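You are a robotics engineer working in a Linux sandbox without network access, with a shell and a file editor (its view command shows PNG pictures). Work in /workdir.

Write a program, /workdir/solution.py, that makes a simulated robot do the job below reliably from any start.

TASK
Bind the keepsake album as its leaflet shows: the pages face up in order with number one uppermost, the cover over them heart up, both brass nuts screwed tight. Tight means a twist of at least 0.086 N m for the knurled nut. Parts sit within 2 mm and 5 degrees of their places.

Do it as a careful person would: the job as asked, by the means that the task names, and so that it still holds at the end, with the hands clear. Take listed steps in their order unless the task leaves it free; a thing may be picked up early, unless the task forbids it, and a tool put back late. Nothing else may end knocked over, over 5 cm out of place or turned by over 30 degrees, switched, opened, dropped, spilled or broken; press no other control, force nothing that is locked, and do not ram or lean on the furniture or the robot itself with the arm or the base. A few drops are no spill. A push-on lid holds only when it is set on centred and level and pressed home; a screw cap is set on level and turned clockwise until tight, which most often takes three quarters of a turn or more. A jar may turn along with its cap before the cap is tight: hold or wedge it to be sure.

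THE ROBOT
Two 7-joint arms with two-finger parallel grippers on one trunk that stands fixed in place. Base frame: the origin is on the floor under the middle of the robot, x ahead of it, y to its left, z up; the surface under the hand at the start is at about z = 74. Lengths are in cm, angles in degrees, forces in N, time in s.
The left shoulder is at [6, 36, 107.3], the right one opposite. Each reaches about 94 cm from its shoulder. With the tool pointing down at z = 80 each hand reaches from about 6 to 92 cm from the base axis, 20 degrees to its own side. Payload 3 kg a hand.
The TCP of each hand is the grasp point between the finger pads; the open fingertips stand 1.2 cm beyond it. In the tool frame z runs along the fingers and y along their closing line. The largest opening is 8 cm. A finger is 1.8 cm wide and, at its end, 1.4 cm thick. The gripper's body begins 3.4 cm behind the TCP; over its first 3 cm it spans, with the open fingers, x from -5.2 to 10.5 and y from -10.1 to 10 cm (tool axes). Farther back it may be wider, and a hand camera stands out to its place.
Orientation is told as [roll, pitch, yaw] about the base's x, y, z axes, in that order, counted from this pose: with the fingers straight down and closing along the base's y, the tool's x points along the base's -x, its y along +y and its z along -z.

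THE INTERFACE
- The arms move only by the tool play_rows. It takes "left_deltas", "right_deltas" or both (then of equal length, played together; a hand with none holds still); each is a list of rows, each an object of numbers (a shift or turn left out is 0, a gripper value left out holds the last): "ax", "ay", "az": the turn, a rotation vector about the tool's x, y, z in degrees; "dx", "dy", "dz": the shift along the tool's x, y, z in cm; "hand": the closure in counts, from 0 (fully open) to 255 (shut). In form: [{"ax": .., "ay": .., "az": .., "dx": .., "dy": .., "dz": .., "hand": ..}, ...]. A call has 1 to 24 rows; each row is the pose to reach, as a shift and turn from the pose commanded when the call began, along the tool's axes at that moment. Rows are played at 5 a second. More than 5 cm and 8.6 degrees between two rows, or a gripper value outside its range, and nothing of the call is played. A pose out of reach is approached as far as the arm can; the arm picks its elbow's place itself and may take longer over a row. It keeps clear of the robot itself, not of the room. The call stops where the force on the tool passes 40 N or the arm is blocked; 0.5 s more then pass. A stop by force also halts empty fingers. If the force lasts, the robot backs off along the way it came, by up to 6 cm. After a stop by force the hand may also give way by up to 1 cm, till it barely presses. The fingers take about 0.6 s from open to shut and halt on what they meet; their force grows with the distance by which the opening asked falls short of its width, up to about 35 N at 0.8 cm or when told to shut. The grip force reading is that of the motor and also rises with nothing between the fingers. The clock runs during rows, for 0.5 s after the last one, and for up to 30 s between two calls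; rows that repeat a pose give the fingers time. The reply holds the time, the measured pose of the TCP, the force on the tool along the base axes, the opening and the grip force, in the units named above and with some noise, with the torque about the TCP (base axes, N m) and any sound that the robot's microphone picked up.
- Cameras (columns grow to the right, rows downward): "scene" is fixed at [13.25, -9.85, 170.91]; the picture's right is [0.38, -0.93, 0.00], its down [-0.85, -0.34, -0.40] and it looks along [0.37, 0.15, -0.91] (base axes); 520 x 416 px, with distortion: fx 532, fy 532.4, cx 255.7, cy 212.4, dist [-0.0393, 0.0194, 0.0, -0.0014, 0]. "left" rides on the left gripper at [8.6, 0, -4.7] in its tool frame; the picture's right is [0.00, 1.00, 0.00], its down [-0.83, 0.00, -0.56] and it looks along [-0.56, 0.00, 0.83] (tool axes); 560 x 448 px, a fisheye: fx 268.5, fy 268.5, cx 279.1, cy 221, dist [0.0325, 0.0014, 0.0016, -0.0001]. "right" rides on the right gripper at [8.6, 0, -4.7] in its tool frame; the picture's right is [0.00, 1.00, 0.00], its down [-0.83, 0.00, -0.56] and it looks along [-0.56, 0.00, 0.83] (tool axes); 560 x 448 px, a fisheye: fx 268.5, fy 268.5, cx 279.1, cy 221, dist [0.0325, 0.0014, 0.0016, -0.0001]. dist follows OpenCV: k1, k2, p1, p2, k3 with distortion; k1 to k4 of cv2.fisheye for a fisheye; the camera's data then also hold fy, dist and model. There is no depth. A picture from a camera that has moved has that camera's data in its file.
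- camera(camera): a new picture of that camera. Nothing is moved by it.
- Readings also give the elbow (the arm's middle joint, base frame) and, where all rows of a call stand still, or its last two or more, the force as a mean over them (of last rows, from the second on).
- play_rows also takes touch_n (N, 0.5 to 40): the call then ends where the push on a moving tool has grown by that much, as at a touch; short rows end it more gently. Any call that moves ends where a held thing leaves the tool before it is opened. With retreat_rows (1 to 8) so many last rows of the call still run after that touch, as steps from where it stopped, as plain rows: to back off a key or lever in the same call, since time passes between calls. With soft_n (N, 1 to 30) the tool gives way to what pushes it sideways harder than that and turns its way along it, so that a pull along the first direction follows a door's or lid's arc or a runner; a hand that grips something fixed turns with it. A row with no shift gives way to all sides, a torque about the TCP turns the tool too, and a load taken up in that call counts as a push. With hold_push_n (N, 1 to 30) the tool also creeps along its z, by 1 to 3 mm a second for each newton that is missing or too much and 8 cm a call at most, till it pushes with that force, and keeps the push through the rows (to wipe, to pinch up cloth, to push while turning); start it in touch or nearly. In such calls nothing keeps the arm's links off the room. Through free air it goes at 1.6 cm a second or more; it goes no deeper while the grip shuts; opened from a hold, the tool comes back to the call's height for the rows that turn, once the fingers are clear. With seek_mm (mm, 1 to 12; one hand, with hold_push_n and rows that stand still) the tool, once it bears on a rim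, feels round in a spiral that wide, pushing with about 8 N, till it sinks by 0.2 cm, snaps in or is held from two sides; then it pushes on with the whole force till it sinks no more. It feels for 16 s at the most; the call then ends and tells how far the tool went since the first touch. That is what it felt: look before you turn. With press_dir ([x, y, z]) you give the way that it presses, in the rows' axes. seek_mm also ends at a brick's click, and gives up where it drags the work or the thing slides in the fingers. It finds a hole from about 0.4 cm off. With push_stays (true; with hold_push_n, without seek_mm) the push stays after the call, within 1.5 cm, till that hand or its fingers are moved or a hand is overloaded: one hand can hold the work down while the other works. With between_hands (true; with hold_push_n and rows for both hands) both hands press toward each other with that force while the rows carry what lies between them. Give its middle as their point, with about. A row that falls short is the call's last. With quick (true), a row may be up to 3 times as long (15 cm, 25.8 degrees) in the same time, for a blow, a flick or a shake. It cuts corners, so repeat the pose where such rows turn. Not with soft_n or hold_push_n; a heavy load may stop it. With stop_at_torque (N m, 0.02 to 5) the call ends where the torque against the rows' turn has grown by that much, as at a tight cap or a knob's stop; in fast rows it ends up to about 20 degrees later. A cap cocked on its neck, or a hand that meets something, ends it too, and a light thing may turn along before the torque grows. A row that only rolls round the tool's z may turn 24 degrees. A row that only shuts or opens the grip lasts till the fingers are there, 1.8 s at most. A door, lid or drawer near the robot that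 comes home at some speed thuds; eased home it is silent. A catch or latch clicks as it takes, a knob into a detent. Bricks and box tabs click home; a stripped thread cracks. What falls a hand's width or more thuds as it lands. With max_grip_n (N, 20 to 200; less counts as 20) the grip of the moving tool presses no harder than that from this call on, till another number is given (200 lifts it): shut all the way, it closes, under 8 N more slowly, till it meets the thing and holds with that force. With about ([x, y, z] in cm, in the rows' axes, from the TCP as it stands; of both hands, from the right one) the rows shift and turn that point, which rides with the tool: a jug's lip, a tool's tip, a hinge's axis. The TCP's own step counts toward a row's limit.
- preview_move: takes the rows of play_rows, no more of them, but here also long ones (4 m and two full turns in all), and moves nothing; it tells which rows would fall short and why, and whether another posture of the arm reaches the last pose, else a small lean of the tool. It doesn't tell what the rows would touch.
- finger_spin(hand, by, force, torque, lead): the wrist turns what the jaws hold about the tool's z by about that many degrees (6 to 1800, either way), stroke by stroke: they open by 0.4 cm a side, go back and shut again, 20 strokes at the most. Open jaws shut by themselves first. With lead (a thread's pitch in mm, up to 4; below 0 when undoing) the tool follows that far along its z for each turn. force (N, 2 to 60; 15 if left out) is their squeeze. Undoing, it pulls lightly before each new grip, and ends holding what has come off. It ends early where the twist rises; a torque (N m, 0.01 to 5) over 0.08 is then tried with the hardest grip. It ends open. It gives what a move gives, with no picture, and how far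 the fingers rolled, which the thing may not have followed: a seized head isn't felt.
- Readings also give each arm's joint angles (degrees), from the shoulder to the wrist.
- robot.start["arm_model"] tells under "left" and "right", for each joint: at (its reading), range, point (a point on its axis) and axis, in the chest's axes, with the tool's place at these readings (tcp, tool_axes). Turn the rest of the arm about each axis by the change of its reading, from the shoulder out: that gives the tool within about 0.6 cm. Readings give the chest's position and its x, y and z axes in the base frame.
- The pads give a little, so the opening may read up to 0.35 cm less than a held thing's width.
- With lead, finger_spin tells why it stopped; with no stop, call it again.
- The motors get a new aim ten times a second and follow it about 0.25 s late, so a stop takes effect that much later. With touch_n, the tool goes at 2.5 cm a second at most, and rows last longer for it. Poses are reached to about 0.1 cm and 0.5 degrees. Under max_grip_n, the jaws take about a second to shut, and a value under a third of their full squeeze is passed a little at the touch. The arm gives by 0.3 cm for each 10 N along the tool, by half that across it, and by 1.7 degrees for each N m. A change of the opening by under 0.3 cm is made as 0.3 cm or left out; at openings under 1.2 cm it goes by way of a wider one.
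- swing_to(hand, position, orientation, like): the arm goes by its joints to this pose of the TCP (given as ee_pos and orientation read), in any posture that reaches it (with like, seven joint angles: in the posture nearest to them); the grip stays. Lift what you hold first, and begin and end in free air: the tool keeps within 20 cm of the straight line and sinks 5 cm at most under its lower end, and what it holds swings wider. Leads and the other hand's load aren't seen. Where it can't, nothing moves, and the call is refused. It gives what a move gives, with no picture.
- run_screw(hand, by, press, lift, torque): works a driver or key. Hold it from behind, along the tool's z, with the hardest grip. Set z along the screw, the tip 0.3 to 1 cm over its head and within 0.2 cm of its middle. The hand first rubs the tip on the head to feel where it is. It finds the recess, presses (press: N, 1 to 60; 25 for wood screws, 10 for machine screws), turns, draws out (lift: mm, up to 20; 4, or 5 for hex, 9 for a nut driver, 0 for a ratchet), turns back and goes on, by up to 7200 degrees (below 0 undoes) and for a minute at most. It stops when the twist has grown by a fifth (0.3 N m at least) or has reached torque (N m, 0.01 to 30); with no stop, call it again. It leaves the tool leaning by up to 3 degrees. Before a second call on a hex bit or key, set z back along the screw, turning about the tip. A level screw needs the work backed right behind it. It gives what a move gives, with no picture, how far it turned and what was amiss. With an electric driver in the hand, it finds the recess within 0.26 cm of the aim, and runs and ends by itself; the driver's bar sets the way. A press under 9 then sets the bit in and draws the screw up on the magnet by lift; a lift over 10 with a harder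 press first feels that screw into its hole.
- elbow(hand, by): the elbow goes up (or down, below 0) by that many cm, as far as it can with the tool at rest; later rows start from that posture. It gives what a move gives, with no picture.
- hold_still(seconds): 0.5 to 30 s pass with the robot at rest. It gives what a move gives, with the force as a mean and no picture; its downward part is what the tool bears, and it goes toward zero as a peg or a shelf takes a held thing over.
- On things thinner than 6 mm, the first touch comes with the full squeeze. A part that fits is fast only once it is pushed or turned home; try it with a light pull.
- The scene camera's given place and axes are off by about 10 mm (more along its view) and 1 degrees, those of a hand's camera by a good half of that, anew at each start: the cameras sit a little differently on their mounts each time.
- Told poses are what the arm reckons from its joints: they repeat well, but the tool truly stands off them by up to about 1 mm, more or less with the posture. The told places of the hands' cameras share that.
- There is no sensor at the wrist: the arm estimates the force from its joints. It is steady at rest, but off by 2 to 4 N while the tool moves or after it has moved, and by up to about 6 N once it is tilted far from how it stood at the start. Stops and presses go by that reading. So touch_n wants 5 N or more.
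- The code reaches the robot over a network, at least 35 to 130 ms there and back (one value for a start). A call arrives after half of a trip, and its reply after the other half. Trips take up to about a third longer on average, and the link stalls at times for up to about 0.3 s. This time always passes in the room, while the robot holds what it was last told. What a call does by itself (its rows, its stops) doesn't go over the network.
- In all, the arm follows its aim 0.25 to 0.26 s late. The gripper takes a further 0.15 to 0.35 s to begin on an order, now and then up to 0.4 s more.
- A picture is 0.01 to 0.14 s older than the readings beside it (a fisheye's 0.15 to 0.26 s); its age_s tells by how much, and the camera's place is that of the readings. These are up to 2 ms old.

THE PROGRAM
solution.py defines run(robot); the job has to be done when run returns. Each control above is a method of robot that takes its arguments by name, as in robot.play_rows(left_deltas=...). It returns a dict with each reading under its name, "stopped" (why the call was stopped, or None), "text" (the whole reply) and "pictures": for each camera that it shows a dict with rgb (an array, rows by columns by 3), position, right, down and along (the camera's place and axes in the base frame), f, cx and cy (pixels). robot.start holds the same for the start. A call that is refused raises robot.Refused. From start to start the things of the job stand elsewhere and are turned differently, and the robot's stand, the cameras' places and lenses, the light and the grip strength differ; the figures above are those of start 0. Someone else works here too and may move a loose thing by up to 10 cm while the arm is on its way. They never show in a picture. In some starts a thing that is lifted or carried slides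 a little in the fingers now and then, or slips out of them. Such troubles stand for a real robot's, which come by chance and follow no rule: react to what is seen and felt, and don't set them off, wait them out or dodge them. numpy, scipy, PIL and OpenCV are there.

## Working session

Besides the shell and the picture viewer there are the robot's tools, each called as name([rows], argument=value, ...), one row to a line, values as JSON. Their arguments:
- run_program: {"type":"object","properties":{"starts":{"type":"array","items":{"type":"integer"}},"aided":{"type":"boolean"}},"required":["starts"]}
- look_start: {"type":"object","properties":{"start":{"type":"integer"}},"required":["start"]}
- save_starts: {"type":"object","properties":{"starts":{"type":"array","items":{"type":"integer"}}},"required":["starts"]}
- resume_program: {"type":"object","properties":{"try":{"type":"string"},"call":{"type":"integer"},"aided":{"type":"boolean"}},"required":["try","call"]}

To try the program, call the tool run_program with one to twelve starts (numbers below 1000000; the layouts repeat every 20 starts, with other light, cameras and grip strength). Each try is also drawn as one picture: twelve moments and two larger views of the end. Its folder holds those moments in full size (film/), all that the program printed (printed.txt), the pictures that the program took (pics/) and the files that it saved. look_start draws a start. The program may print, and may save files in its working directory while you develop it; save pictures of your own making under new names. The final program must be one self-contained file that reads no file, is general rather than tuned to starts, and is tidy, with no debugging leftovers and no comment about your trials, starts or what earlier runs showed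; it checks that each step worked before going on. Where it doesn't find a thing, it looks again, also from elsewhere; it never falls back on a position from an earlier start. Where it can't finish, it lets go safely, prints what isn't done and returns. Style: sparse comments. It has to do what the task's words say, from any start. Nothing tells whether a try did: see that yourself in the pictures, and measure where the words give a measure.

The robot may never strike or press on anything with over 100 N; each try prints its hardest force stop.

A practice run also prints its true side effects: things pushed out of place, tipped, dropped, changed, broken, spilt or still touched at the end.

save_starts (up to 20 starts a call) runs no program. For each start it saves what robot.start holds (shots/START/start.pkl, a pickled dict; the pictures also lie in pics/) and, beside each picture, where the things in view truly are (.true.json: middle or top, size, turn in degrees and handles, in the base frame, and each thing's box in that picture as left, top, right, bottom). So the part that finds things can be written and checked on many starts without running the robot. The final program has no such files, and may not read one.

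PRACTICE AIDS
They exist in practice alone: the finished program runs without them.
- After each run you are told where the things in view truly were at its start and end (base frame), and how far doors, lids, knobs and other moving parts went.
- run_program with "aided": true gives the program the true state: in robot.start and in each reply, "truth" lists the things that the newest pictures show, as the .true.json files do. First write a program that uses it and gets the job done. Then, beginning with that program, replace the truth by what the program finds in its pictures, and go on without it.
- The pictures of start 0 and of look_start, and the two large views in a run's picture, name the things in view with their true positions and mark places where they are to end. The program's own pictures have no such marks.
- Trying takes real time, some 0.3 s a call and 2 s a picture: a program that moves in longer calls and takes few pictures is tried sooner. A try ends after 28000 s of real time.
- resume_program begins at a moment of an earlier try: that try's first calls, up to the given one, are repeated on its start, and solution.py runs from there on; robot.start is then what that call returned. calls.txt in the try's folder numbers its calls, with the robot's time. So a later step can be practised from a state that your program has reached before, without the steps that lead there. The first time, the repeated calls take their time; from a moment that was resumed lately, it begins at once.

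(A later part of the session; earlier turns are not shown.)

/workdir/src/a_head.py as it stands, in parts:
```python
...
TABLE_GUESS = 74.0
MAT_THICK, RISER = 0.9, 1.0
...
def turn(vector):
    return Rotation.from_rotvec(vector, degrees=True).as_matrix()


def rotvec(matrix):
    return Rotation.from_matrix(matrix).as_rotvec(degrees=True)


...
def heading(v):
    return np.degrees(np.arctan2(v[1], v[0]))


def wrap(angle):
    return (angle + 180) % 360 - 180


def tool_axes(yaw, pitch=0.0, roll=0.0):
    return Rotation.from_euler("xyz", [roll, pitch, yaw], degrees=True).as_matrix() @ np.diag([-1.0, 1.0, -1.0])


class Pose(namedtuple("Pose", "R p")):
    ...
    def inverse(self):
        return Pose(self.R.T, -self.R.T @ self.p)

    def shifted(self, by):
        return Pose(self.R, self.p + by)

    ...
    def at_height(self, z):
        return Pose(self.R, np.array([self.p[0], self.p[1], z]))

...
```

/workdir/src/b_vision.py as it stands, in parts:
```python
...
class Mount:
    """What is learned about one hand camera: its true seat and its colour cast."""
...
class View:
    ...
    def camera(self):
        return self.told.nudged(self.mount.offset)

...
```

View /workdir/dev/m.png

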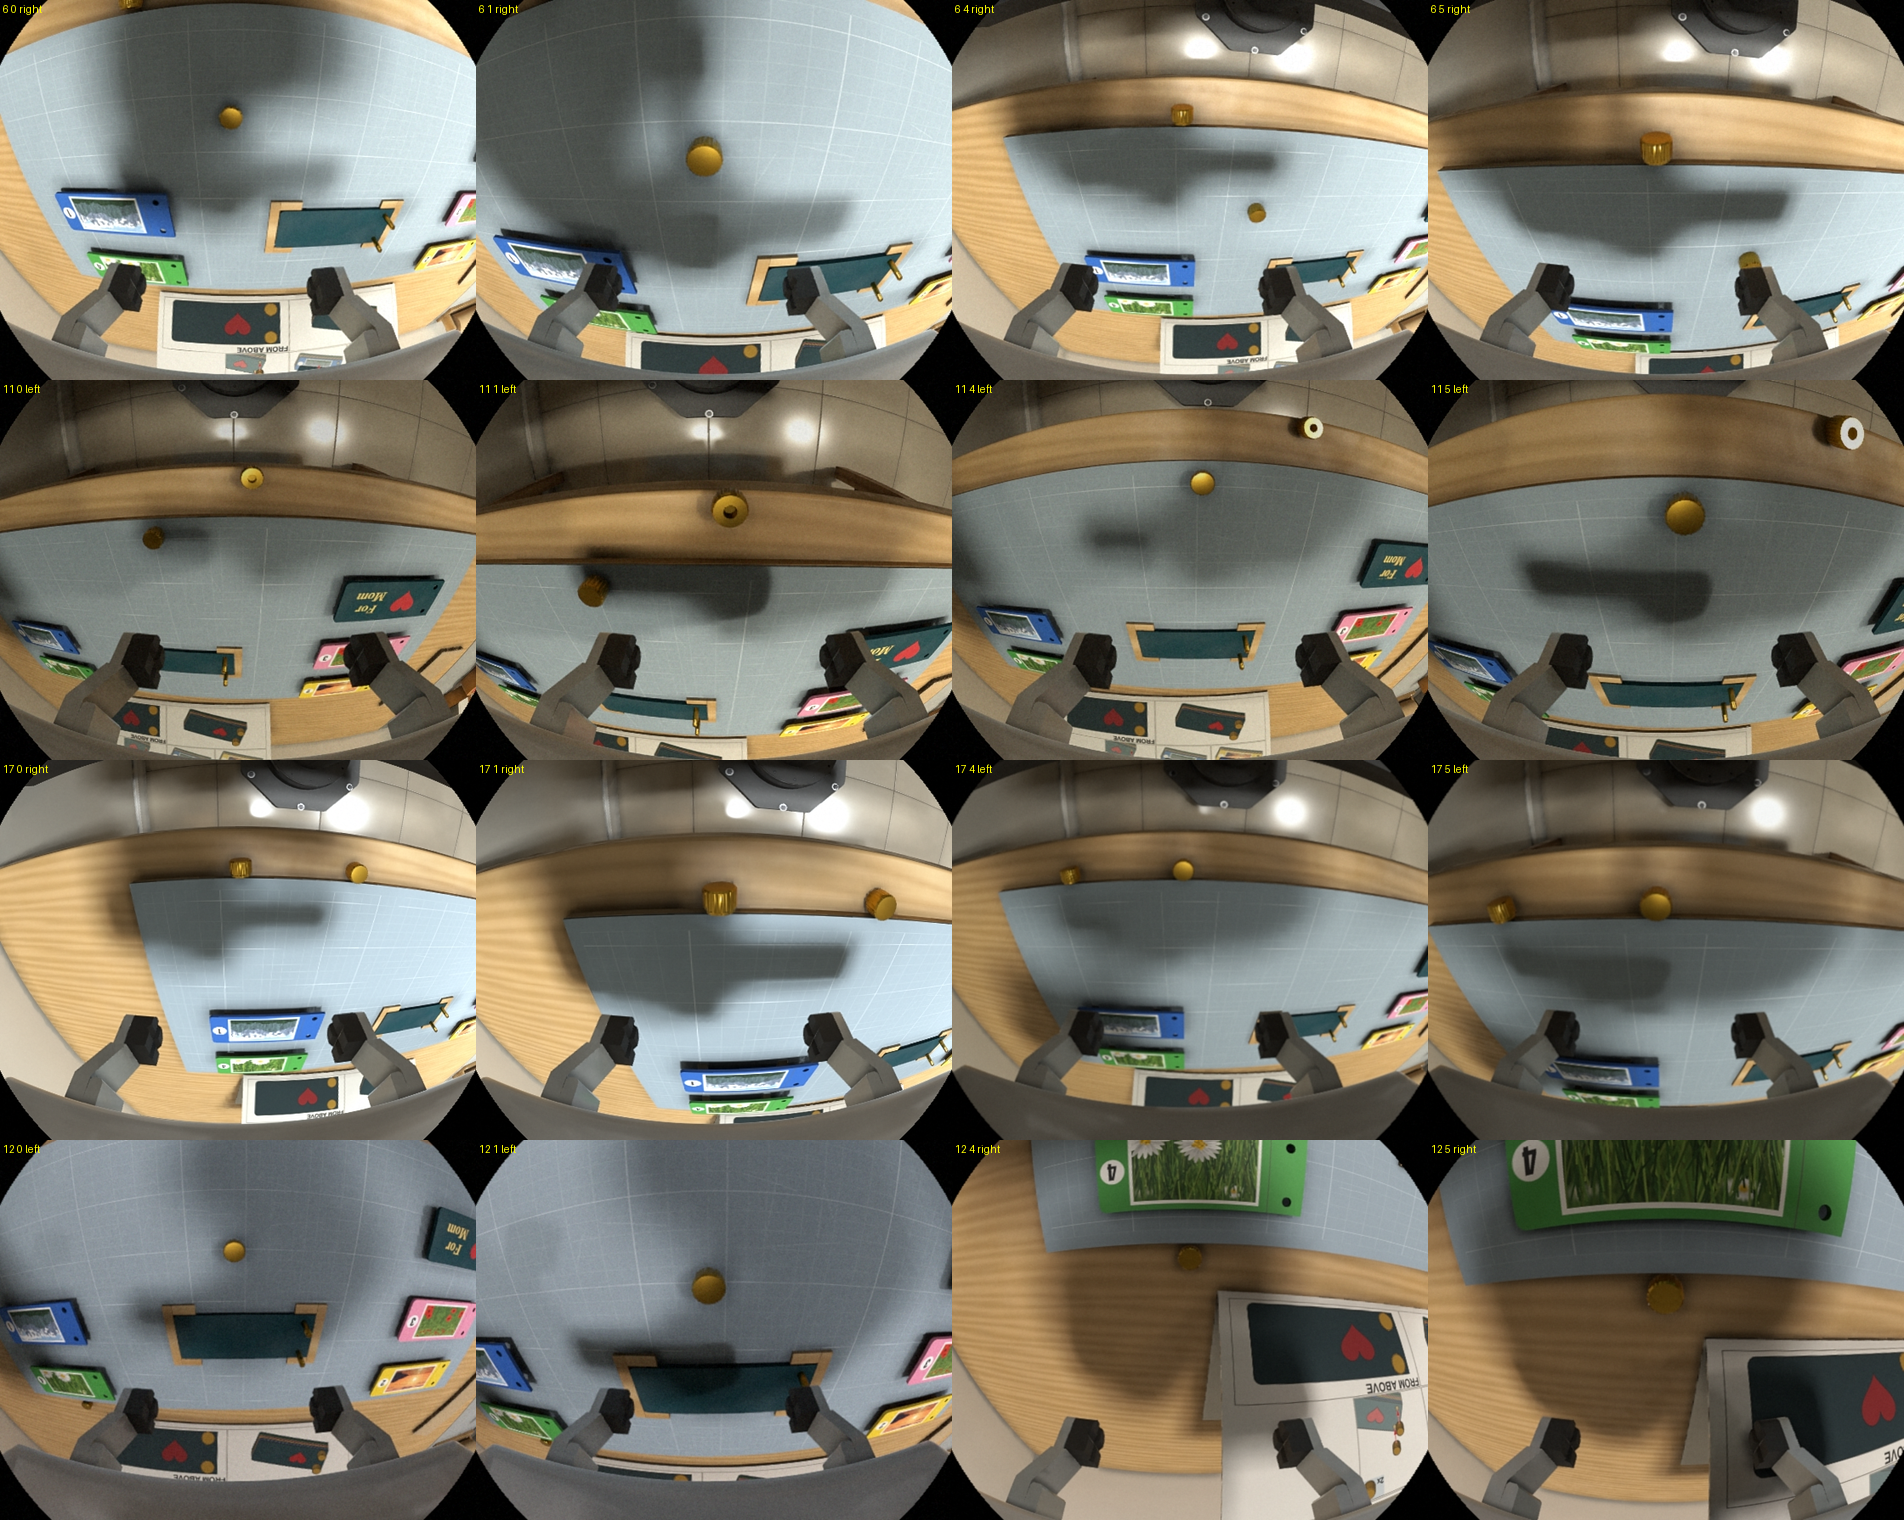

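```bash
cd /workdir && cat runs/004_start2/solution.py | tail -22; cut -c1-220 runs/004_start2/printed.txt | grep -v "^right\|^chest" | head -90; head -5 runs/003_start2/calls.txt | cut -c1-200; tail -3 runs/003_start2/calls.txt | cut -c1-200; cat runs/003_start2/pics/000_left.json
```

```text
            o=s.call('play_rows',**{h+'_deltas':rows[:20]},**k)
            if o['stopped']: print('STOP',o['stopped']); return o
            if 'out of reach' in o['text']: print('SHORT',h,p,yaw,[l for l in o['text'].split('\n') if 'out of reach' in l]); raise RuntimeError
            if len(rows)<=20:
                if fine and np.linalg.norm(s.pose(h)[0]-p)>0.03: fine-=1; continue
                return o
    def grip(s,h,w,**k): return s.call('play_rows',**{h+'_deltas':[{'hand':float(np.clip(255*(1-w/8),0,255))}]*2},**k)
    def snap(s,c,tag):
        o=s.call('camera',camera=c); s.log.append((tag,c,o['pictures'][c],dict(s.last))); return o
    def st(s,h,tag): print(tag,*[s.last.get(h+k) for k in('_ee_pos','_orientation','_ft_force','_width','_grip_force','_joint angles')])
    def tr(s,n): return [t for t in s.last['truth'] if t['name']==n]
    def save(s): pickle.dump(s.log,open('log.pkl','wb'))
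def run(robot):
    b=B(robot)
    try: main(b)
    finally: b.save()
def show(b,o,h):
    print([l for l in o['text'].split('\n') if not l.startswith(('right_','chest','left_elbow','left_ft'))]); print([(t['centre'],t['yaw'],t['tilt']) for t in b.tr('knurled nut')],[(t['centre'],t['yaw']) for t in b.tr('front cover')])
def main(b):
    h='left'; b.snap(h,'s')
    for tq in (0.12,0.2,0.3,0.5):
        o=b.call('finger_spin',hand=h,by=120,lead=1.0,torque=tq,force=15); b.snap(h,'spun'); print(tq); show(b,o,h)
0.12
['t: 277.9', 'left_ee_pos: [52.13, 10.23, 78.91]', 'left_orientation: [0.0, 1.5, -104.2]', 'left_mean force: [-1.23, -0.79, 0.99]', 'left_wrist_torque: [0.04, -0.07, -0.08]', 'left_width: 2.83', 'left_grip_force: 0.0', '
[([52.1, 10.2, 77.8], -66.0, 0), ([44.0, 9.4, 75.5], 101.0, 0)] [([50.2, 4.4, 76.9], -90.0)]
0.2
['t: 288.6', 'left_ee_pos: [52.09, 10.23, 78.95]', 'left_orientation: [-1.4, -0.7, 135.7]', 'left_mean force: [0.17, 0.22, 0.41]', 'left_wrist_torque: [-0.02, -0.01, -0.08]', 'left_width: 2.8', 'left_grip_force: 0.1', 'l
[([52.1, 10.2, 77.8], -68.0, 0), ([44.0, 9.4, 75.5], 101.0, 0)] [([50.2, 4.5, 76.9], -90.0)]
0.3
['t: 304.1', 'left_ee_pos: [52.02, 10.25, 79.04]', 'left_orientation: [-1.3, -0.5, 136.1]', 'left_mean force: [-0.47, 0.32, 1.1]', 'left_wrist_torque: [-0.03, -0.06, -0.04]', 'left_width: 2.77', 'left_grip_force: 0.1', '
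[([52.1, 10.2, 77.8], -70.0, 0), ([44.0, 9.4, 75.5], 101.0, 0)] [([50.2, 4.5, 76.9], -90.0)]
0.5
['t: 319.0', 'left_ee_pos: [52.03, 10.26, 79.15]', 'left_orientation: [-1.4, -0.3, 136.1]', 'left_mean force: [-0.32, 0.29, 0.69]', 'left_wrist_torque: [-0.04, 0.03, -0.11]', 'left_width: 2.75', 'left_grip_force: 0.1', '
[([52.1, 10.2, 77.8], -70.0, 0), ([44.0, 9.4, 75.5], 101.0, 0)] [([50.1, 4.5, 76.9], -90.0)]
1 3.0 s play_rows
2 5.4 s play_rows
3 7.4 s play_rows
4 8.7 s play_rows
5 8.8 s camera
151 266.9 s camera
152 271.6 s play_rows
153 273.5 s play_rows
{"position": [36.83, 30.82, 113.96], "right": [-0.0011, 1.0, 0.0003], "down": [0.8272, 0.0008, 0.5619], "along": [0.5619, 0.0009, -0.8272], "f": 268.5, "cx": 279.1, "cy": 221.0, "fy": 268.5, "dist": [0.0325, 0.0014, 0.0016, -0.0001], "model": "fisheye", "age_s": 0.206}
```

save_starts(starts=[26,31,37,32,46,51,57])

```text
shots/26: start.pkl, pics/000_scene.true.json, pics/000_right.true.json, pics/000_left.true.json
shots/31: start.pkl, pics/000_scene.true.json, pics/000_right.true.json, pics/000_left.true.json
shots/37: start.pkl, pics/000_scene.true.json, pics/000_right.true.json, pics/000_left.true.json
shots/32: start.pkl, pics/000_scene.true.json, pics/000_right.true.json, pics/000_left.true.json
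shots/46: start.pkl, pics/000_scene.true.json, pics/000_right.true.json, pics/000_left.true.json
shots/51: start.pkl, pics/000_scene.true.json, pics/000_right.true.json, pics/000_left.true.json
shots/57: start.pkl, pics/000_scene.true.json, pics/000_right.true.json, pics/000_left.true.json
```

```bash
cd /workdir && python3 - <<'E'
import json,pickle
for s in (6,26,46,11,31,51,17,37,57,12,32):
    th={}
    for c in ['scene','left','right']:
        for t in json.load(open(f'shots/{s}/pics/000_{c}.true.json'))['things']:
            th[(t['name'],tuple(t['centre']))]=t
    print(s,[(t['centre'],t['tilt'],t['yaw']) for t in th.values() if 'nut' in t['name'] or 'leaflet' in t['name']])
E
grep -v "^right\|^chest" runs/004_start2/printed.txt | cut -c150-600 | head
```

```text
6 [([37.8, -17.5, 75.5], 0, 127.0), ([28.1, -25.0, 74.9], 85, 89.0), ([75.8, -8.6, 87.3], 0, -91.0)]
26 [([37.8, -17.5, 75.5], 0, 127.0), ([28.1, -25.0, 74.9], 85, 89.0), ([75.8, -8.6, 87.3], 0, -91.0)]
46 [([37.8, -17.5, 75.5], 0, 127.0), ([28.1, -25.0, 74.9], 85, 89.0), ([75.8, -8.6, 87.3], 0, -91.0)]
11 [([30.9, 3.0, 74.6], 180, 43.0), ([35.7, -5.3, 75.5], 0, -157.0), ([82.7, -12.2, 87.3], 0, -86.0)]
31 [([30.9, 3.0, 74.6], 180, 43.0), ([35.7, -5.3, 75.5], 0, -157.0), ([82.7, -12.2, 87.3], 0, -86.0)]
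51 [([30.9, 3.0, 74.6], 180, 43.0), ([35.7, -5.3, 75.5], 0, -157.0), ([82.7, -12.2, 87.3], 0, -86.0)]
17 [([28.3, -23.9, 74.9], 90, 93.0), ([28.3, -13.7, 74.6], 0, 105.0), ([76.8, -3.3, 87.3], 0, -96.0)]
37 [([28.3, -23.9, 74.9], 90, 93.0), ([28.3, -13.7, 74.6], 0, 105.0), ([76.8, -3.3, 87.3], 0, -96.0)]
57 [([28.3, -23.9, 74.9], 90, 93.0), ([28.3, -13.7, 74.6], 0, 105.0), ([76.8, -3.3, 87.3], 0, -96.0)]
12 [([41.1, -1.6, 75.5], 0, 141.0), ([64.4, -26.4, 74.6], 0, -88.0), ([77.6, -3.3, 87.3], 0, -92.0)]
32 [([41.1, -1.6, 75.5], 0, 141.0), ([64.4, -26.4, 74.6], 0, -88.0), ([77.6, -3.3, 87.3], 0, -92.0)]

e: [0.04, -0.07, -0.08]', 'left_width: 2.83', 'left_grip_force: 0.0', 'left_joint angles: [6.3, 29.0, 20.5, 129.1, -26.3, 26.2, -55.7]', 'stops so far: 2', 'fingers rolled: 2.0', 'strokes: 2', 'stopped: the twist at the wrist rose to the torque asked for']


: [-0.02, -0.01, -0.08]', 'left_width: 2.8', 'left_grip_force: 0.1', 'left_joint angles: [-15.4, 36.5, 41.3, 127.0, -48.4, 33.9, -161.4]', 'stops so far: 2', 'fingers rolled: 120.0', 'strokes: 2']


: [-0.03, -0.06, -0.04]', 'left_width: 2.77', 'left_grip_force: 0.1', 'left_joint angles: [-15.7, 36.3, 41.5, 127.2, -48.5, 33.7, -161.0]', 'stops so far: 2', 'fingers rolled: 120.0', 'strokes: 2']
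```

```bash
cd /workdir && cat > src/c_arm.py <<'E'


# ---------------------------------------------------------------- arms

class Arm:
    def __init__(self, robot, side, readings):
        self.robot, self.side, self.readings = robot, side, readings
        self.sign = 1 if side == "left" else -1
        self.model = {k: np.array(v, float) for k, v in robot.start["arm_model"][side].items()}
        self.chest = Pose(np.array(readings["chest axes"]).T, np.array(readings["chest position"]))
        self.shoulder = self.chest(self.model["point"][0])
        self.mount = Mount()
        self.level = TABLE_GUESS + MAT_THICK
        self.aim = self.tool

    def read(self, name):
        return np.array(self.readings[f"{self.side}_{name}"], float)

    @property
    def tool(self):
        roll, pitch, yaw = self.read("orientation")
        return Pose(tool_axes(yaw, pitch, roll), self.read("ee_pos"))

    @property
    def opening(self):
        return float(self.read("width"))

    def call(self, control, **arguments):
        reply = getattr(self.robot, control)(**arguments)
        self.readings.update(reply)
        return reply

    def look(self):
        picture = self.robot.camera(camera=self.side)["pictures"][self.side]
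        return View(picture, self.mount, self.tool, self.opening)

    def forward(self, joints):
        m, pose = self.model, self.chest
        for R, point in zip(turn(m["axis"] * (joints - m["at"])[:, None]), m["point"]):
            pose = pose @ Pose(R, point - R @ point)
        return pose @ Pose(m["tool_axes"].T, m["tcp"])

    def posture(self, pose):
        """Joint angles for a pose with the elbow as upright as may be, or None."""
        low, high = self.model["range"].T + np.array([[6], [-6]])
        bearing = -self.sign * heading(pose.p - self.shoulder)
        wrist = wrap(bearing + self.sign * yaw_of(pose) + 45) - 45
        rest = np.array([bearing, 25, 0, 125, 0, 35, wrist])

        def miss(joints):
            off = pose.inverse() @ self.forward(joints)
            return np.concatenate([off.p * 3, rotvec(off.R), (joints - rest) * [0.02, 0, 0.03, 0, 0.02, 0, 0]])

        for swivel in (0, 25, -25):
            start = np.clip(rest + swivel * np.array([1, 0, -1, 0, 1, 0, 0]), low + 1, high - 1)
            found = least_squares(miss, start, bounds=(low, high), xtol=1e-4, ftol=1e-4, max_nfev=40)
            if np.abs(found.fun[:6]).max() < 0.3:
                return found.x
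        return None

    def rows(self, poses, **extra):
        steps = [self.aim.inverse() @ pose for pose in poses]
        return [dict(zip(("dx", "dy", "dz", "ax", "ay", "az"), map(float, [*s.p, *rotvec(s.R)])), **extra) for s in steps]

    def play(self, poses, **options):
        """Plays the poses and rests at the last. True unless something stopped the arm."""
        poses = [*poses, poses[-1]]
        for k in range(0, len(poses), 24):
            part = poses[k:k + 24]
            reply = self.call("play_rows", **{f"{self.side}_deltas": self.rows(part)}, **options)
            if reply["stopped"] or "out of reach" in reply["text"]:
                self.aim = self.tool
                return False
            self.aim = part[-1]
        return True

    def line(self, start, end, step=3.5, turning=7.5):
        spin = rotvec(start.R.T @ end.R)
        count = int(max(1, np.ceil(np.linalg.norm(end.p - start.p) / step), np.ceil(np.linalg.norm(spin) / turning)))
        return [Pose(start.R @ turn(spin * f), start.p + (end.p - start.p) * f) for f in np.arange(1, count + 1) / count]

    def glide(self, *poses, step=3.5, turning=7.5, **options):
        path = [self.aim]
        for pose in poses:
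            path += self.line(path[-1], pose, step, turning)
        return self.play(path[1:], **options)

    def swing(self, pose):
        joints = self.posture(pose)
        if joints is None:
            return False
        roll, pitch, yaw = Rotation.from_matrix(pose.R @ np.diag([-1.0, 1.0, -1.0])).as_euler("xyz", degrees=True)
        try:
            reply = self.call("swing_to", hand=self.side, position=pose.p.tolist(),
                              orientation=[float(roll), float(pitch), float(yaw)], like=joints.tolist())
        except self.robot.Refused:
            return False
        self.aim = self.tool if reply["stopped"] else pose
        return not reply["stopped"]

    def grip(self, opening, force=20):
        row = {"hand": float(np.clip(255 * (1 - opening / 8), 0, 255))}
        self.call("play_rows", **{f"{self.side}_deltas": [row] * 2}, max_grip_n=force)
        return self.opening
E
cat >> src/a_head.py <<'E'


def tool_pose(point, yaw, pitch=0.0):
    return Pose(tool_axes(yaw, pitch), np.array(point, float))


def yaw_of(tool):
    return wrap(heading(tool.R[:, 1]) - 90)
E
cat > dev/wrap.py <<'E'


# ---- dev wrapper
import pickle as _pk, time as _tm
class _Rec:
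    def __init__(s, r):
        s._r = r; s.start = r.start; s.Refused = r.Refused; s.log = []; s.last = dict(r.start); s.n = 0
    def __getattr__(s, name):
        f = getattr(s._r, name)
        def g(**k):
            s.n += 1
            try: o = f(**k)
            except s.Refused as e:
                print('  REFUSED', name, e); raise
            if name != 'preview_move':
                s.last.update({a: b for a, b in o.items() if a != 'pictures'})
                if o.get('stopped'): print('  [%d] STOP' % s.n, name, o['stopped'][:150])
                if 'out of reach' in o['text']: print('  [%d] SHORT' % s.n, [l for l in o['text'].split('\n') if 'out of reach' in l][0][:250])
            if name == 'camera':
                c = k['camera']; s.log.append((s.n, c, o['pictures'][c], dict(s.last)))
            return o
        return g
_run = run
def run(robot):
    global REC
    np.set_printoptions(precision=2, suppress=True, linewidth=200)
    REC = _Rec(robot)
    try: _run(REC)
    finally: _pk.dump(REC.log, open('log.pkl', 'wb'))
E
cat > dev/e1.py <<'E'


def run(robot):
    rd=dict(robot.start); L,R=Arm(robot,'left',rd),Arm(robot,'right',rd)
    T={t['name']:np.array(t['centre']) for t in rd['truth']}; C=T['back cover with posts']
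    def st(a,tag,want):
        e=a.tool.p-want.p
        print(tag,'t',rd['t'],'err',e,rotvec(a.tool.R@want.R.T),'j',a.read('joint angles'),'elbow',a.read('elbow'),'F',a.read('ft_force'))
    for a,P in ((L,[((46,28,100),-90),((47,25,86),0),((47,25,86),-180),((45,C[1]+36,102),0)]),(R,[((46,-28,100),90),((47,-21,86),-90),((C[0],C[1],84),-90),((47,-21,86),0),((45,-38,102),0)])):
        for p,y in P:
            w=tool_pose(p,y); t=time.process_time(); j=a.posture(w); print(j,time.process_time()-t); print(a.swing(w)); st(a,'swing',w)
    print(rd['text'])
    a=L
    w=tool_pose((C[0],C[1]+20,85),-90); a.swing(w); st(a,'swing',w)
    rng=np.random.default_rng(0)
    for k in range(6):
        w=tool_pose((C[0]+rng.uniform(-.5,.5),C[1]+rng.uniform(-.5,.5),82),-90)
        b=w.shifted([0,-2.8,0]); a.glide(b); st(a,'before',b)
        a.glide(w,step=1); st(a,' over',w)
        w2=w.shifted([0,0,-0.5]); a.glide(w2,step=0.15); st(a,' down',w2)
        e=(w2.p-a.tool.p)*[1,1,0]
        w3=w.shifted([0,0,-0.9]); a.glide(w3.shifted(e),step=0.15); st(a,' corr',w3)
        w3=w.shifted([0,0,-1.3]); a.glide(w3.shifted(e),step=0.15); st(a,' more',w3)
        a.glide(w.shifted([0,10,2]))
    # roll rows
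    w=tool_pose((C[0],C[1]+6,85),55); a.swing(w); st(a,'swing',w)
    for k in range(2):
        for y0,y1 in ((55,-185),(-185,55)):
            P=[tool_pose(w.p,y) for y in np.linspace(y0,y1,13)[1:]]
            for part in (P[:6],P[6:]):
                try: a.play(part)
                except robot.Refused: break
                st(a,'roll',part[-1])
    # tilt
    for pitch in (40,50,55,60,65):
        az=heading(np.array([C[0]-10,C[1]-10,0])-a.shoulder)
        w=tool_pose((C[0]-10,C[1]-10,83),az+180,pitch); a.grip(1.8); print(a.swing(w)); st(a,'tilt %d'%pitch,w)
        a.glide(w.at_height(79)); ok=a.glide(w.at_height(75.8),step=0.2,touch_n=8); st(a,' low',w.at_height(74.9)); print(rd['left_wrist_torque'])
        robot.camera(camera='scene'); a.look(); a.glide(w)
import time
E
cat src/a_head.py src/b_vision.py src/c_arm.py dev/e1.py dev/wrap.py > solution.py
```

```text
(no output)
```

run_program(starts=[1], aided=true)

```text
start 1: the program ran to its end; ended at 138 s after 85 calls; force stops 0; side effects: none; picture: runs/007_start1/film.png
truly, at the start (base frame, cm): page four middle [57.7, -20.6, 76.1], turned -90.0 degrees; page three middle [47.7, 29.4, 76.1], turned -90.0 degrees; page two middle [57.7, 29.4, 76.1], turned -90.0 degrees; page one middle [47.7, -20.6, 76.1], turned -90.0 degrees; front cover middle [37.7, 29.4, 76.1], turned -90.0 degrees; knurled nut middle [52.3, -8.5, 75.5], turned -155.0 degrees; knurled nut middle [29.8, -11.3, 75.5], turned 12.0 degrees; keepsake album leaflet middle [78.4, 3.2, 87.3], turned -97.0 degrees; back cover with posts middle [50.2, 4.4, 76.3], turned -90.0 degrees; keepsake album project board middle [46.2, 4.4, 74.9], turned -90.0 degrees; cardboard base middle [72.7, 50.7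, 74.5], turned 84.0 degrees
truly, at the end (base frame, cm): page four middle [57.7, -20.6, 76.1], turned -90.0 degrees; page three middle [47.7, 29.4, 76.1], turned -90.0 degrees; page two middle [57.7, 29.4, 76.1], turned -90.0 degrees; page one middle [47.7, -20.6, 76.1], turned -90.0 degrees; front cover middle [37.7, 29.4, 76.1], turned -90.0 degrees; knurled nut middle [52.3, -8.5, 75.5], turned -155.0 degrees; knurled nut middle [29.8, -11.3, 75.5], turned 12.0 degrees; keepsake album project board middle [46.2, 4.4, 74.9], turned -90.0 degrees; back cover with posts middle [50.2, 4.4, 76.3], turned -90.0 degrees; keepsake album leaflet middle [78.4, 3.2, 87.3], turned -97.0 degrees
commanded pose now lies on the row's line, as far along as t
 low t 124.8 err [0.04 0.03 1.47] [0.24 0.03 0.12] j [126.1  69.2 -59.1 133.3 162.9  41.4  77.3] elbow [ -6.6    6.69 114.61] F [-0.3 -0.2  1. ]
[0.06, -0.11, 0.05]
False
tilt 55 t 127.0 err [-0.06  0.02 -0.04] [3.7  3.05 0.16] j [130.7  61.4 -66.6 137.8 154.4  39.2  79. ] elbow [ -7.28   8.8  119.61] F [-0.6 -0.1  0.3]
  [69] SHORT left hand out of reach, approached as far as the arm can: row 2 (row 2: joint 5 at its end (1 is at the shoulder); short by 1.3 cm and 2.0 degrees)
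  [70] SHORT left hand out of reach, approached as far as the arm can: row 3 (row 3: joint 5 at its end (1 is at the shoulder); short by 0.5 cm and 0.0 degrees)
 low t 129.2 err [-0.07  0.01  5.28] [0.96 0.87 0.18] j [136.9  80.1 -65.4 138.1 163.6  46.3  90.9] elbow [-12.02   8.8  109.3 ] F [ 0.1 -2.   0.9]
[0.21, -0.07, 0.17]
False
tilt 60 t 131.2 err [ 0.01 -0.02 -0.09] [ 4.03  3.29 -0.44] j [137.1  75.4 -68.3 139.9 161.4  46.1  87.7] elbow [-11.71   8.99 112.32] F [-1.5 -0.3 -1.5]
  [75] SHORT left hand out of reach, approached as far as the arm can: row 1 (row 1: joint 5 at its end (1 is at the shoulder); short by 1.5 cm and 2.0 degrees)
  [76] SHORT left hand out of reach, approached as far as the arm can: row 3 (row 3: joint 5 at its end (1 is at the shoulder); short by 0.4 cm and 0.0 degrees)
 low t 133.3 err [ 0.03 -0.07  7.4 ] [ 3.74  2.69 -0.41] j [138.2  79.3 -67.6 139.7 163.4  46.9  90.1] elbow [-12.49   9.19 110.1 ] F [-1.3  2.1  0.3]
[0.0, -0.31, 0.17]
  [79] SHORT left hand out of reach, approached as far as the arm can: row 1 (row 1: joint 5 at its end (1 is at the shoulder); short by 0.7 cm and 5.0 degrees)
False
tilt 65 t 135.1 err [ 0.02 -0.07 -0.69] [ 7.62  5.85 -0.4 ] j [138.2  79.3 -67.6 139.7 163.4  46.9  90.1] elbow [-12.49   9.19 110.1 ] F [-1.5  2.1  0.3]
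  [81] SHORT left hand out of reach, approached as far as the arm can: row 1 (row 1: joint 5 at its end (1 is at the shoulder); short by 1.7 cm and 5.0 degrees)
  [82] SHORT left hand out of reach, approached as far as the arm can: row 2 (row 2: joint 5 at its end (1 is at the shoulder); short by 0.4 cm and 1.0 degrees)
 low t 136.9 err [ 0.01 -0.08  7.41] [ 7.62  5.85 -0.4 ] j [137.9  78.6 -67.6 139.6 163.4  46.7  89.3] elbow [-12.31   9.1  110.49] F [-0.4  1.6  0.4]
[0.02, -0.27, 0.09]
  [85] SHORT left hand out of reach, approached as far as the arm can: row 1 (row 1: joint 5 at its end (1 is at the shoulder); short by 0.3 cm and 5.0 degrees)
```

```bash
cd /workdir; cut -c1-230 runs/007_start1/printed.txt | head -110
```

```text
[ 11.35 -18.55   0.01 149.93   0.    48.63 -78.67] 0.00994626300000001
True
swing t 2.6 err [-0.01 -0.02 -0.01] [0.2 0.1 0. ] j [ 11.7 -18.6  -0.3 149.9  -0.3  48.8 -78.4] elbow [  3.81  36.5  139.89] F [-0.3  1.3 -0.8]
[ 15.05   3.83   0.01 151.83  -0.    24.34  15.04] 0.04984609699999998
True
swing t 5.6 err [-0.01  0.04 -0.05] [0. 0. 0.] j [ 10.    3.8   4.8 151.9  -0.7  24.3  15.4] elbow [ 16.    33.51 138.3 ] F [-0.7  0.4 -0.7]
[  15.06    3.84    0.01  151.82   -0.     24.34 -164.95] 0.02737528899999997
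True
swing t 10.6 err [ 0.    0.01 -0.02] [ 0.2 -0.  -0.1] j [   8.4    3.8    6.4  151.9   -1.4   24.4 -164. ] elbow [ 16.    33.59 138.3 ] F [-0.9 -0.1  0.1]
[ -6.38 -23.41   0.01 150.99   0.    52.41  -6.4 ] 0.01719026300000004
True
swing t 15.1 err [-0.04 -0.03 -0.01] [ 0.2 -0.1  0. ] j [ -6.7 -23.6   0.4 151.2  -0.1  52.2  -6.3] elbow [  0.91  35.39 139.59] F [ 0.1 -1.3 -1. ]
[ 11.27 -18.65  -0.   150.03  -0.    48.62 -78.71] 0.019293438999999912
True
swing t 18.2 err [-0.04  0.05  0.02] [ 0.1 -0.2 -0.1] j [ 12.  -18.8  -0.7 150.2  -0.3  48.4 -78.4] elbow [  3.71 -36.6  139.9 ] F [0.9 0.8 0. ]
[ 20.04   5.32  -0.01 149.67  -0.    25.01 110.05] 0.01805438799999992
True
swing t 23.4 err [0.02 0.03 0.01] [-0.2 -0.   0.3] j [ 14.2   5.3   5.7 149.6  -1.7  25.1 111.2] elbow [ 16.6  -32.49 138.  ] F [0.6 0.7 0.7]
[ 75.63  33.71 -33.83 115.35  29.3   39.4  113.  ] 0.018630029999999964
True
swing t 25.8 err [-0.03  0.02 -0.04] [-0.1  0.1 -0.2] j [ 77.5  34.5 -35.7 115.1  30.9  40.1 112.4] elbow [ 15.8  -14.21 129.5 ] F [ 1.1 -0.1  0.9]
[ 20.05   5.33  -0.01 149.66  -0.    25.01  20.07] 0.019042769000000126
True
swing t 28.8 err [ 0.   -0.01 -0.01] [-0.1 -0.1  0.1] j [ 22.7   5.3  -2.5 149.7   0.4  25.   19.7] elbow [ 16.4  -31.99 138.  ] F [-0.3  2.2 -0.5]
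[ -2.98 -23.83  -0.   151.36  -0.    52.46  -2.95] 0.0181145020000002
True
swing t 30.4 err [-0.03 -0.01 -0.04] [ 0.1 -0.1  0.1] j [ -2.6 -24.   -0.4 151.5  -0.1  52.3  -3. ] elbow [  0.71 -35.8  139.5 ] F [ 1.   1.1 -0.6]
t: 30.4
left_ee_pos: [44.98, 40.32, 101.98]
left_orientation: [0.3, -0.1, -0.2]
left_ft_force: [0.2, -1.0, -1.0]
left_wrist_torque: [0.09, 0.14, -0.19]
left_width: 8.01
left_grip_force: 0.0
left_joint angles: [-6.7, -23.6, 0.4, 151.2, -0.1, 52.3, -6.4]
left_elbow: [0.91, 35.39, 139.59]
right_ee_pos: [44.97, -38.01, 101.96]
right_orientation: [0.1, -0.1, 0.1]
right_ft_force: [1.0, 1.1, -0.6]
right_wrist_torque: [0.0, 0.15, -0.02]
right_width: 8.01
right_grip_force: 0.1
right_joint angles: [-2.6, -24.0, -0.4, 151.5, -0.1, 52.3, -3.0]
right_elbow: [0.71, -35.8, 139.5]
chest position: [-0.02, 0.02, 107.31]
chest axes: [[1.0, -0.0002, 0.0], [0.0002, 1.0, 0.0], [0.0, 0.0, 1.0]]
swing t 32.8 err [ 0.01 -0.07 -0.01] [ 0.1  0.1 -0.1] j [ 13.6   9.5   1.1 145.7  -0.6  25.  -74.8] elbow [ 19.02  32.69 137.12] F [-3.7 -1.1  0.8]
before t 35.1 err [ 0.   -0.04 -0.03] [0.1 0.1 0. ] j [ 31.   26.5   6.7 124.1  -6.   29.9 -47.8] elbow [ 23.89  24.2  131.9 ] F [-2.6  1.5  0.4]
 over t 36.4 err [-0.01  0.01 -0.01] [0.1 0.1 0. ] j [ 28.6  24.4   6.6 127.7  -5.7  28.3 -50.3] elbow [ 23.49  25.28 132.72] F [-0.9  0.4 -1.5]
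 down t 38.0 err [-0.04  0.03  0.04] [0.1 0.1 0. ] j [ 28.7  25.    6.5 127.6  -5.9  27.8 -50.1] elbow [ 23.78  25.21 132.49] F [-0.5  0.   1. ]
 corr t 39.3 err [ 0.   -0.03  0.01] [0.1 0.1 0.1] j [ 28.8  25.7   6.4 127.4  -6.   27.4 -50. ] elbow [ 24.02  25.1  132.2 ] F [-1.8  0.9 -0.6]
 more t 40.7 err [ 0.05 -0.06  0.01] [0.1 0.1 0. ] j [ 28.8  26.2   6.3 127.2  -6.2  26.9 -49.9] elbow [ 24.2   24.9  131.99] F [-1.9 -0.4 -2. ]
before t 43.8 err [-0.03 -0.02 -0.01] [0.1 0.1 0. ] j [ 31.9  26.    6.4 124.7  -5.7  29.7 -47.4] elbow [ 23.59  23.99 132.09] F [-2.7 -0.5 -0.3]
 over t 45.2 err [-0.05 -0.01  0.03] [0.1 0.1 0.1] j [ 29.5  23.9   6.3 128.5  -5.4  28.  -49.8] elbow [ 23.2   25.19 132.92] F [-1.1 -0.9 -0.8]
 down t 46.7 err [0.03 0.01 0.03] [0.1 0.1 0. ] j [ 29.6  24.7   6.2 128.2  -5.6  27.5 -49.8] elbow [ 23.51  24.99 132.62] F [-0.8  0.1  2.1]
 corr t 48.1 err [-0.   -0.02  0.01] [0.1 0.1 0. ] j [ 29.7  25.2   6.1 128.1  -5.8  27.  -49.6] elbow [ 23.71  24.92 132.41] F [-0.2  1.1  1.3]
 more t 49.4 err [-0.   -0.01  0.02] [0.1 0.1 0. ] j [ 29.7  25.8   6.  128.   -5.9  26.6 -49.5] elbow [ 23.91  24.79 132.21] F [-1.   0.5  0.5]
before t 52.5 err [-0.04  0.01  0.01] [0.1 0.1 0. ] j [ 31.   26.    6.  124.7  -5.4  29.8 -48.9] elbow [ 23.7   24.3  132.11] F [-0.8  1.4  1.5]
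 over t 53.9 err [ 0.02 -0.01  0.02] [0.1 0.1 0.1] j [ 28.7  24.1   5.9 128.2  -5.1  28.1 -51.3] elbow [ 23.48  25.51 132.8 ] F [-0.5 -1.3  0.2]
 down t 55.4 err [-0.01 -0.01  0.  ] [0.1 0.1 0. ] j [ 28.8  24.8   5.8 128.   -5.3  27.5 -51.2] elbow [ 23.69  25.3  132.48] F [-2.5 -0.1  1.4]
 corr t 56.8 err [-0.02 -0.02 -0.04] [0.1 0.1 0. ] j [ 28.8  25.4   5.8 127.9  -5.4  27.  -51.1] elbow [ 24.01  25.19 132.3 ] F [-1.1  1.7  1. ]
 more t 58.2 err [-0.   -0.02 -0.01] [0.1 0.1 0. ] j [ 28.9  26.    5.7 127.8  -5.6  26.6 -51. ] elbow [ 24.2   25.   132.11] F [-1.2  0.3  2.6]
before t 61.3 err [-0.03  0.   -0.03] [0.2 0.1 0. ] j [ 29.7  26.1   7.6 124.7  -6.8  29.7 -47.6] elbow [ 23.91  24.49 132.11] F [0.5 1.7 2.6]
 over t 62.6 err [-0.05  0.   -0.03] [0.1 0.1 0.1] j [ 27.3  24.1   7.5 128.3  -6.5  28.  -50.1] elbow [ 23.59  25.72 132.79] F [-2.2 -0.8 -0.7]
 down t 64.2 err [-0.05 -0.03 -0.02] [0.1 0.1 0. ] j [ 27.4  24.8   7.4 128.2  -6.7  27.5 -49.9] elbow [ 23.89  25.5  132.5 ] F [-3.1  0.3  0.4]
 corr t 65.5 err [ 0.05  0.04 -0.05] [0.1 0.1 0. ] j [ 27.4  25.5   7.3 128.   -6.9  27.  -49.9] elbow [ 24.2   25.4  132.31] F [-2.8  0.9  0.5]
 more t 66.9 err [ 0.05  0.01 -0.04] [0.1 0.1 0. ] j [ 27.4  26.    7.2 127.8  -7.   26.6 -49.8] elbow [ 24.29  25.32 132.1 ] F [-2.1 -1.2  0.4]
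before t 70.0 err [ 0.01 -0.02 -0.05] [0.2 0.2 0. ] j [ 29.9  25.9   7.2 125.   -6.4  29.6 -48. ] elbow [ 23.81  24.5  132.08] F [-0.7 -0.8 -0.2]
 over t 71.3 err [ 0.01 -0.01  0.02] [0.1 0.1 0. ] j [ 27.5  23.9   7.1 128.6  -6.1  27.9 -50.5] elbow [ 23.52  25.69 132.9 ] F [-2.5  1.5  0.4]
 down t 72.9 err [ 0.01 -0.03  0.05] [0.1 0.1 0. ] j [ 27.6  24.5   7.  128.5  -6.3  27.4 -50.3] elbow [ 23.8   25.61 132.6 ] F [-1.6  0.4  0.8]
 corr t 74.3 err [-0.01  0.03  0.04] [0.1 0.1 0. ] j [ 27.6  25.    6.9 128.5  -6.5  26.9 -50.3] elbow [ 24.02  25.51 132.5 ] F [-1.7  0.2  0.5]
 more t 75.6 err [0.01 0.04 0.01] [0.1 0.1 0. ] j [ 27.7  25.7   6.8 128.3  -6.6  26.5 -50.2] elbow [ 24.2   25.28 132.2 ] F [-0.7  1.1  1.2]
before t 78.7 err [-0.04 -0.    0.06] [0.1 0.1 0. ] j [ 30.6  26.7   7.1 123.5  -6.4  30.3 -47.4] elbow [ 24.02  24.08 131.9 ] F [-0.5  0.8 -2.5]
 over t 80.1 err [-0.03  0.06  0.02] [0.1 0.1 0.1] j [ 28.2  24.7   7.  127.1  -6.1  28.6 -49.9] elbow [ 23.7   25.31 132.59] F [-2.4  0.4 -1.2]
 down t 81.6 err [-0.01  0.07 -0.02] [0.1 0.1 0. ] j [ 28.3  25.4   6.9 127.   -6.3  28.  -49.8] elbow [ 24.01  25.2  132.3 ] F [-0.9  0.9  1.6]
 corr t 83.0 err [ 0.02 -0.04 -0.02] [0.1 0.1 0. ] j [ 28.4  26.1   6.8 126.7  -6.5  27.6 -49.6] elbow [ 24.2   25.   132.09] F [-0.9  0.5  0.5]
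 more t 84.3 err [ 0.01 -0.04  0.01] [0.1 0.1 0. ] j [ 28.5  26.6   6.8 126.6  -6.6  27.2 -49.5] elbow [ 24.41  24.9  131.91] F [-1.5 -0.5  0.7]
swing t 90.1 err [ 0.01 -0.01 -0.03] [ 0.25 -0.17 -0.2 ] j [ 30.4  16.   -0.3 135.4  -0.4  28.7  85.3] elbow [ 20.4  27.6 135.4] F [ 0.2 -0.1 -1.5]
roll t 92.0 err [-0.01 -0.03 -0.01] [-0.09 -0.04 -0.1 ] j [ 10.2  16.9  18.8 135.2 -11.   29.1 -27.2] elbow [ 21.9   30.41 135.29] F [-0.7 -0.7 -0.4]
roll t 94.0 err [ 0.02  0.03 -0.04] [-0.23 -0.28 -0.1 ] j [ -11.3   21.    39.   134.6  -25.7   31.1 -136.9] elbow [ 24.    34.31 134.5 ] F [-2.   0.4  0. ]
roll t 96.0 err [ 0.04 -0.02 -0.01] [-0.01 -0.22  0.1 ] j [ 10.5  16.9  18.5 135.2 -11.3  29.  -26.8] elbow [ 21.91  30.39 135.29] F [-0.8 -0.4 -1.8]
roll t 97.9 err [ 0.01 -0.02 -0.03] [-0.06 -0.08  0.1 ] j [ 30.6  15.9  -0.5 135.5   0.3  28.5  85. ] elbow [ 20.3   27.61 135.4 ] F [-2.9  0.5 -1.4]
roll t 99.9 err [-0.02 -0.01  0.  ] [ 0.04 -0.09 -0.  ] j [ 10.6  16.8  18.4 135.3 -11.   29.2 -27.1] elbow [ 21.9   30.4  135.32] F [-2.9 -2.2  1.3]
roll t 101.8 err [ 0.03 -0.04 -0.02] [ 0.13  0.29 -0.  ] j [ -10.8   21.1   38.8  134.1  -25.2   32.  -137.1] elbow [ 24.01  34.2  134.49] F [ 0.8 -1.6 -0.9]
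roll t 103.8 err [0.04 0.03 0.  ] [0.  0.  0.3] j [ 10.6  16.9  18.4 135.2 -10.8  29.2 -27. ] elbow [ 21.88  30.39 135.29] F [-0.8  0.6 -0.7]
roll t 105.7 err [ 0.02 -0.05 -0.01] [ 0.06  0.08 -0.  ] j [ 30.8  16.   -0.6 135.3   0.3  28.8  84.9] elbow [ 20.29  27.6  135.4 ] F [-2.  -0.5 -0.5]
False
tilt 40 t 108.3 err [10.03 15.97  1.99] [ 42.82   1.76 -71.25] j [ 30.7  16.   -0.6 135.3   0.3  28.8  84.9] elbow [ 20.29  27.6  135.4 ] F [-2.2 -0.2 -0.4]
  [58] STOP play_rows stopped in row 16 (left hand): the force on the tool changed by as much as was asked; the commanded pose now lies on the row's line, as far along as t
 low t 117.3 err [ 0.01 -0.04  1.52] [-0.07  0.24 -0.03] j [110.   50.6 -49.3 128.4 148.2  28.2  68.4] elbow [  2.41   7.71 123.2 ] F [-0.8 -1.7  0.5]
[0.17, -0.04, 0.14]
False
tilt 50 t 119.6 err [-0.05  0.06 -0.05] [ 7.79  6.11 -0.02] j [113.5  39.8 -54.1 131.8 140.3  22.1  69.6] elbow [  2.6   11.41 128.5 ] F [-0.4 -1.1 -1.4]
  [64] STOP play_rows stopped in row 17 (left hand): the force on the tool changed by as much as was asked; the commanded pose now lies on the row's line, as far along as t
 low t 124.8 err [0.04 0.03 1.47] [0.24 0.03 0.12] j [126.1  69.2 -59.1 133.3 162.9  41.4  77.3] elbow [ -6.6    6.69 114.61] F [-0.3 -0.2  1. ]
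[0.06, -0.11, 0.05]
False
tilt 55 t 127.0 err [-0.06  0.02 -0.04] [3.7  3.05 0.16] j [130.7  61.4 -66.6 137.8 154.4  39.2  79. ] elbow [ -7.28   8.8  119.61] F [-0.6 -0.1  0.3]
  [69] SHORT left hand out of reach, approached as far as the arm can: row 2 (row 2: joint 5 at its end (1 is at the shoulder); short by 1.3 cm and 2.0 degrees)
  [70] SHORT left hand out of reach, approached as far as the arm can: row 3 (row 3: joint 5 at its end (1 is at the shoulder); short by 0.5 cm and 0.0 degrees)
 low t 129.2 err [-0.07  0.01  5.28] [0.96 0.87 0.18] j [136.9  80.1 -65.4 138.1 163.6  46.3  90.9] elbow [-12.02   8.8  109.3 ] F [ 0.1 -2.   0.9]
[0.21, -0.07, 0.17]
False
tilt 60 t 131.2 err [ 0.01 -0.02 -0.09] [ 4.03  3.29 -0.44] j [137.1  75.4 -68.3 139.9 161.4  46.1  87.7] elbow [-11.71   8.99 112.32] F [-1.5 -0.3 -1.5]
  [75] SHORT left hand out of reach, approached as far as the arm can: row 1 (row 1: joint 5 at its end (1 is at the shoulder); short by 1.5 cm and 2.0 degrees)
  [76] SHORT left hand out of reach, approached as far as the arm can: row 3 (row 3: joint 5 at its end (1 is at the shoulder); short by 0.4 cm and 0.0 degrees)
 low t 133.3 err [ 0.03 -0.07  7.4 ] [ 3.74  2.69 -0.41] j [138.2  79.3 -67.6 139.7 163.4  46.9  90.1] elbow [-12.49   9.19 110.1 ] F [-1.3  2.1  0.3]
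[0.0, -0.31, 0.17]
  [79] SHORT left hand out of reach, approached as far as the arm can: row 1 (row 1: joint 5 at its end (1 is at the shoulder); short by 0.7 cm and 5.0 degrees)
False
```

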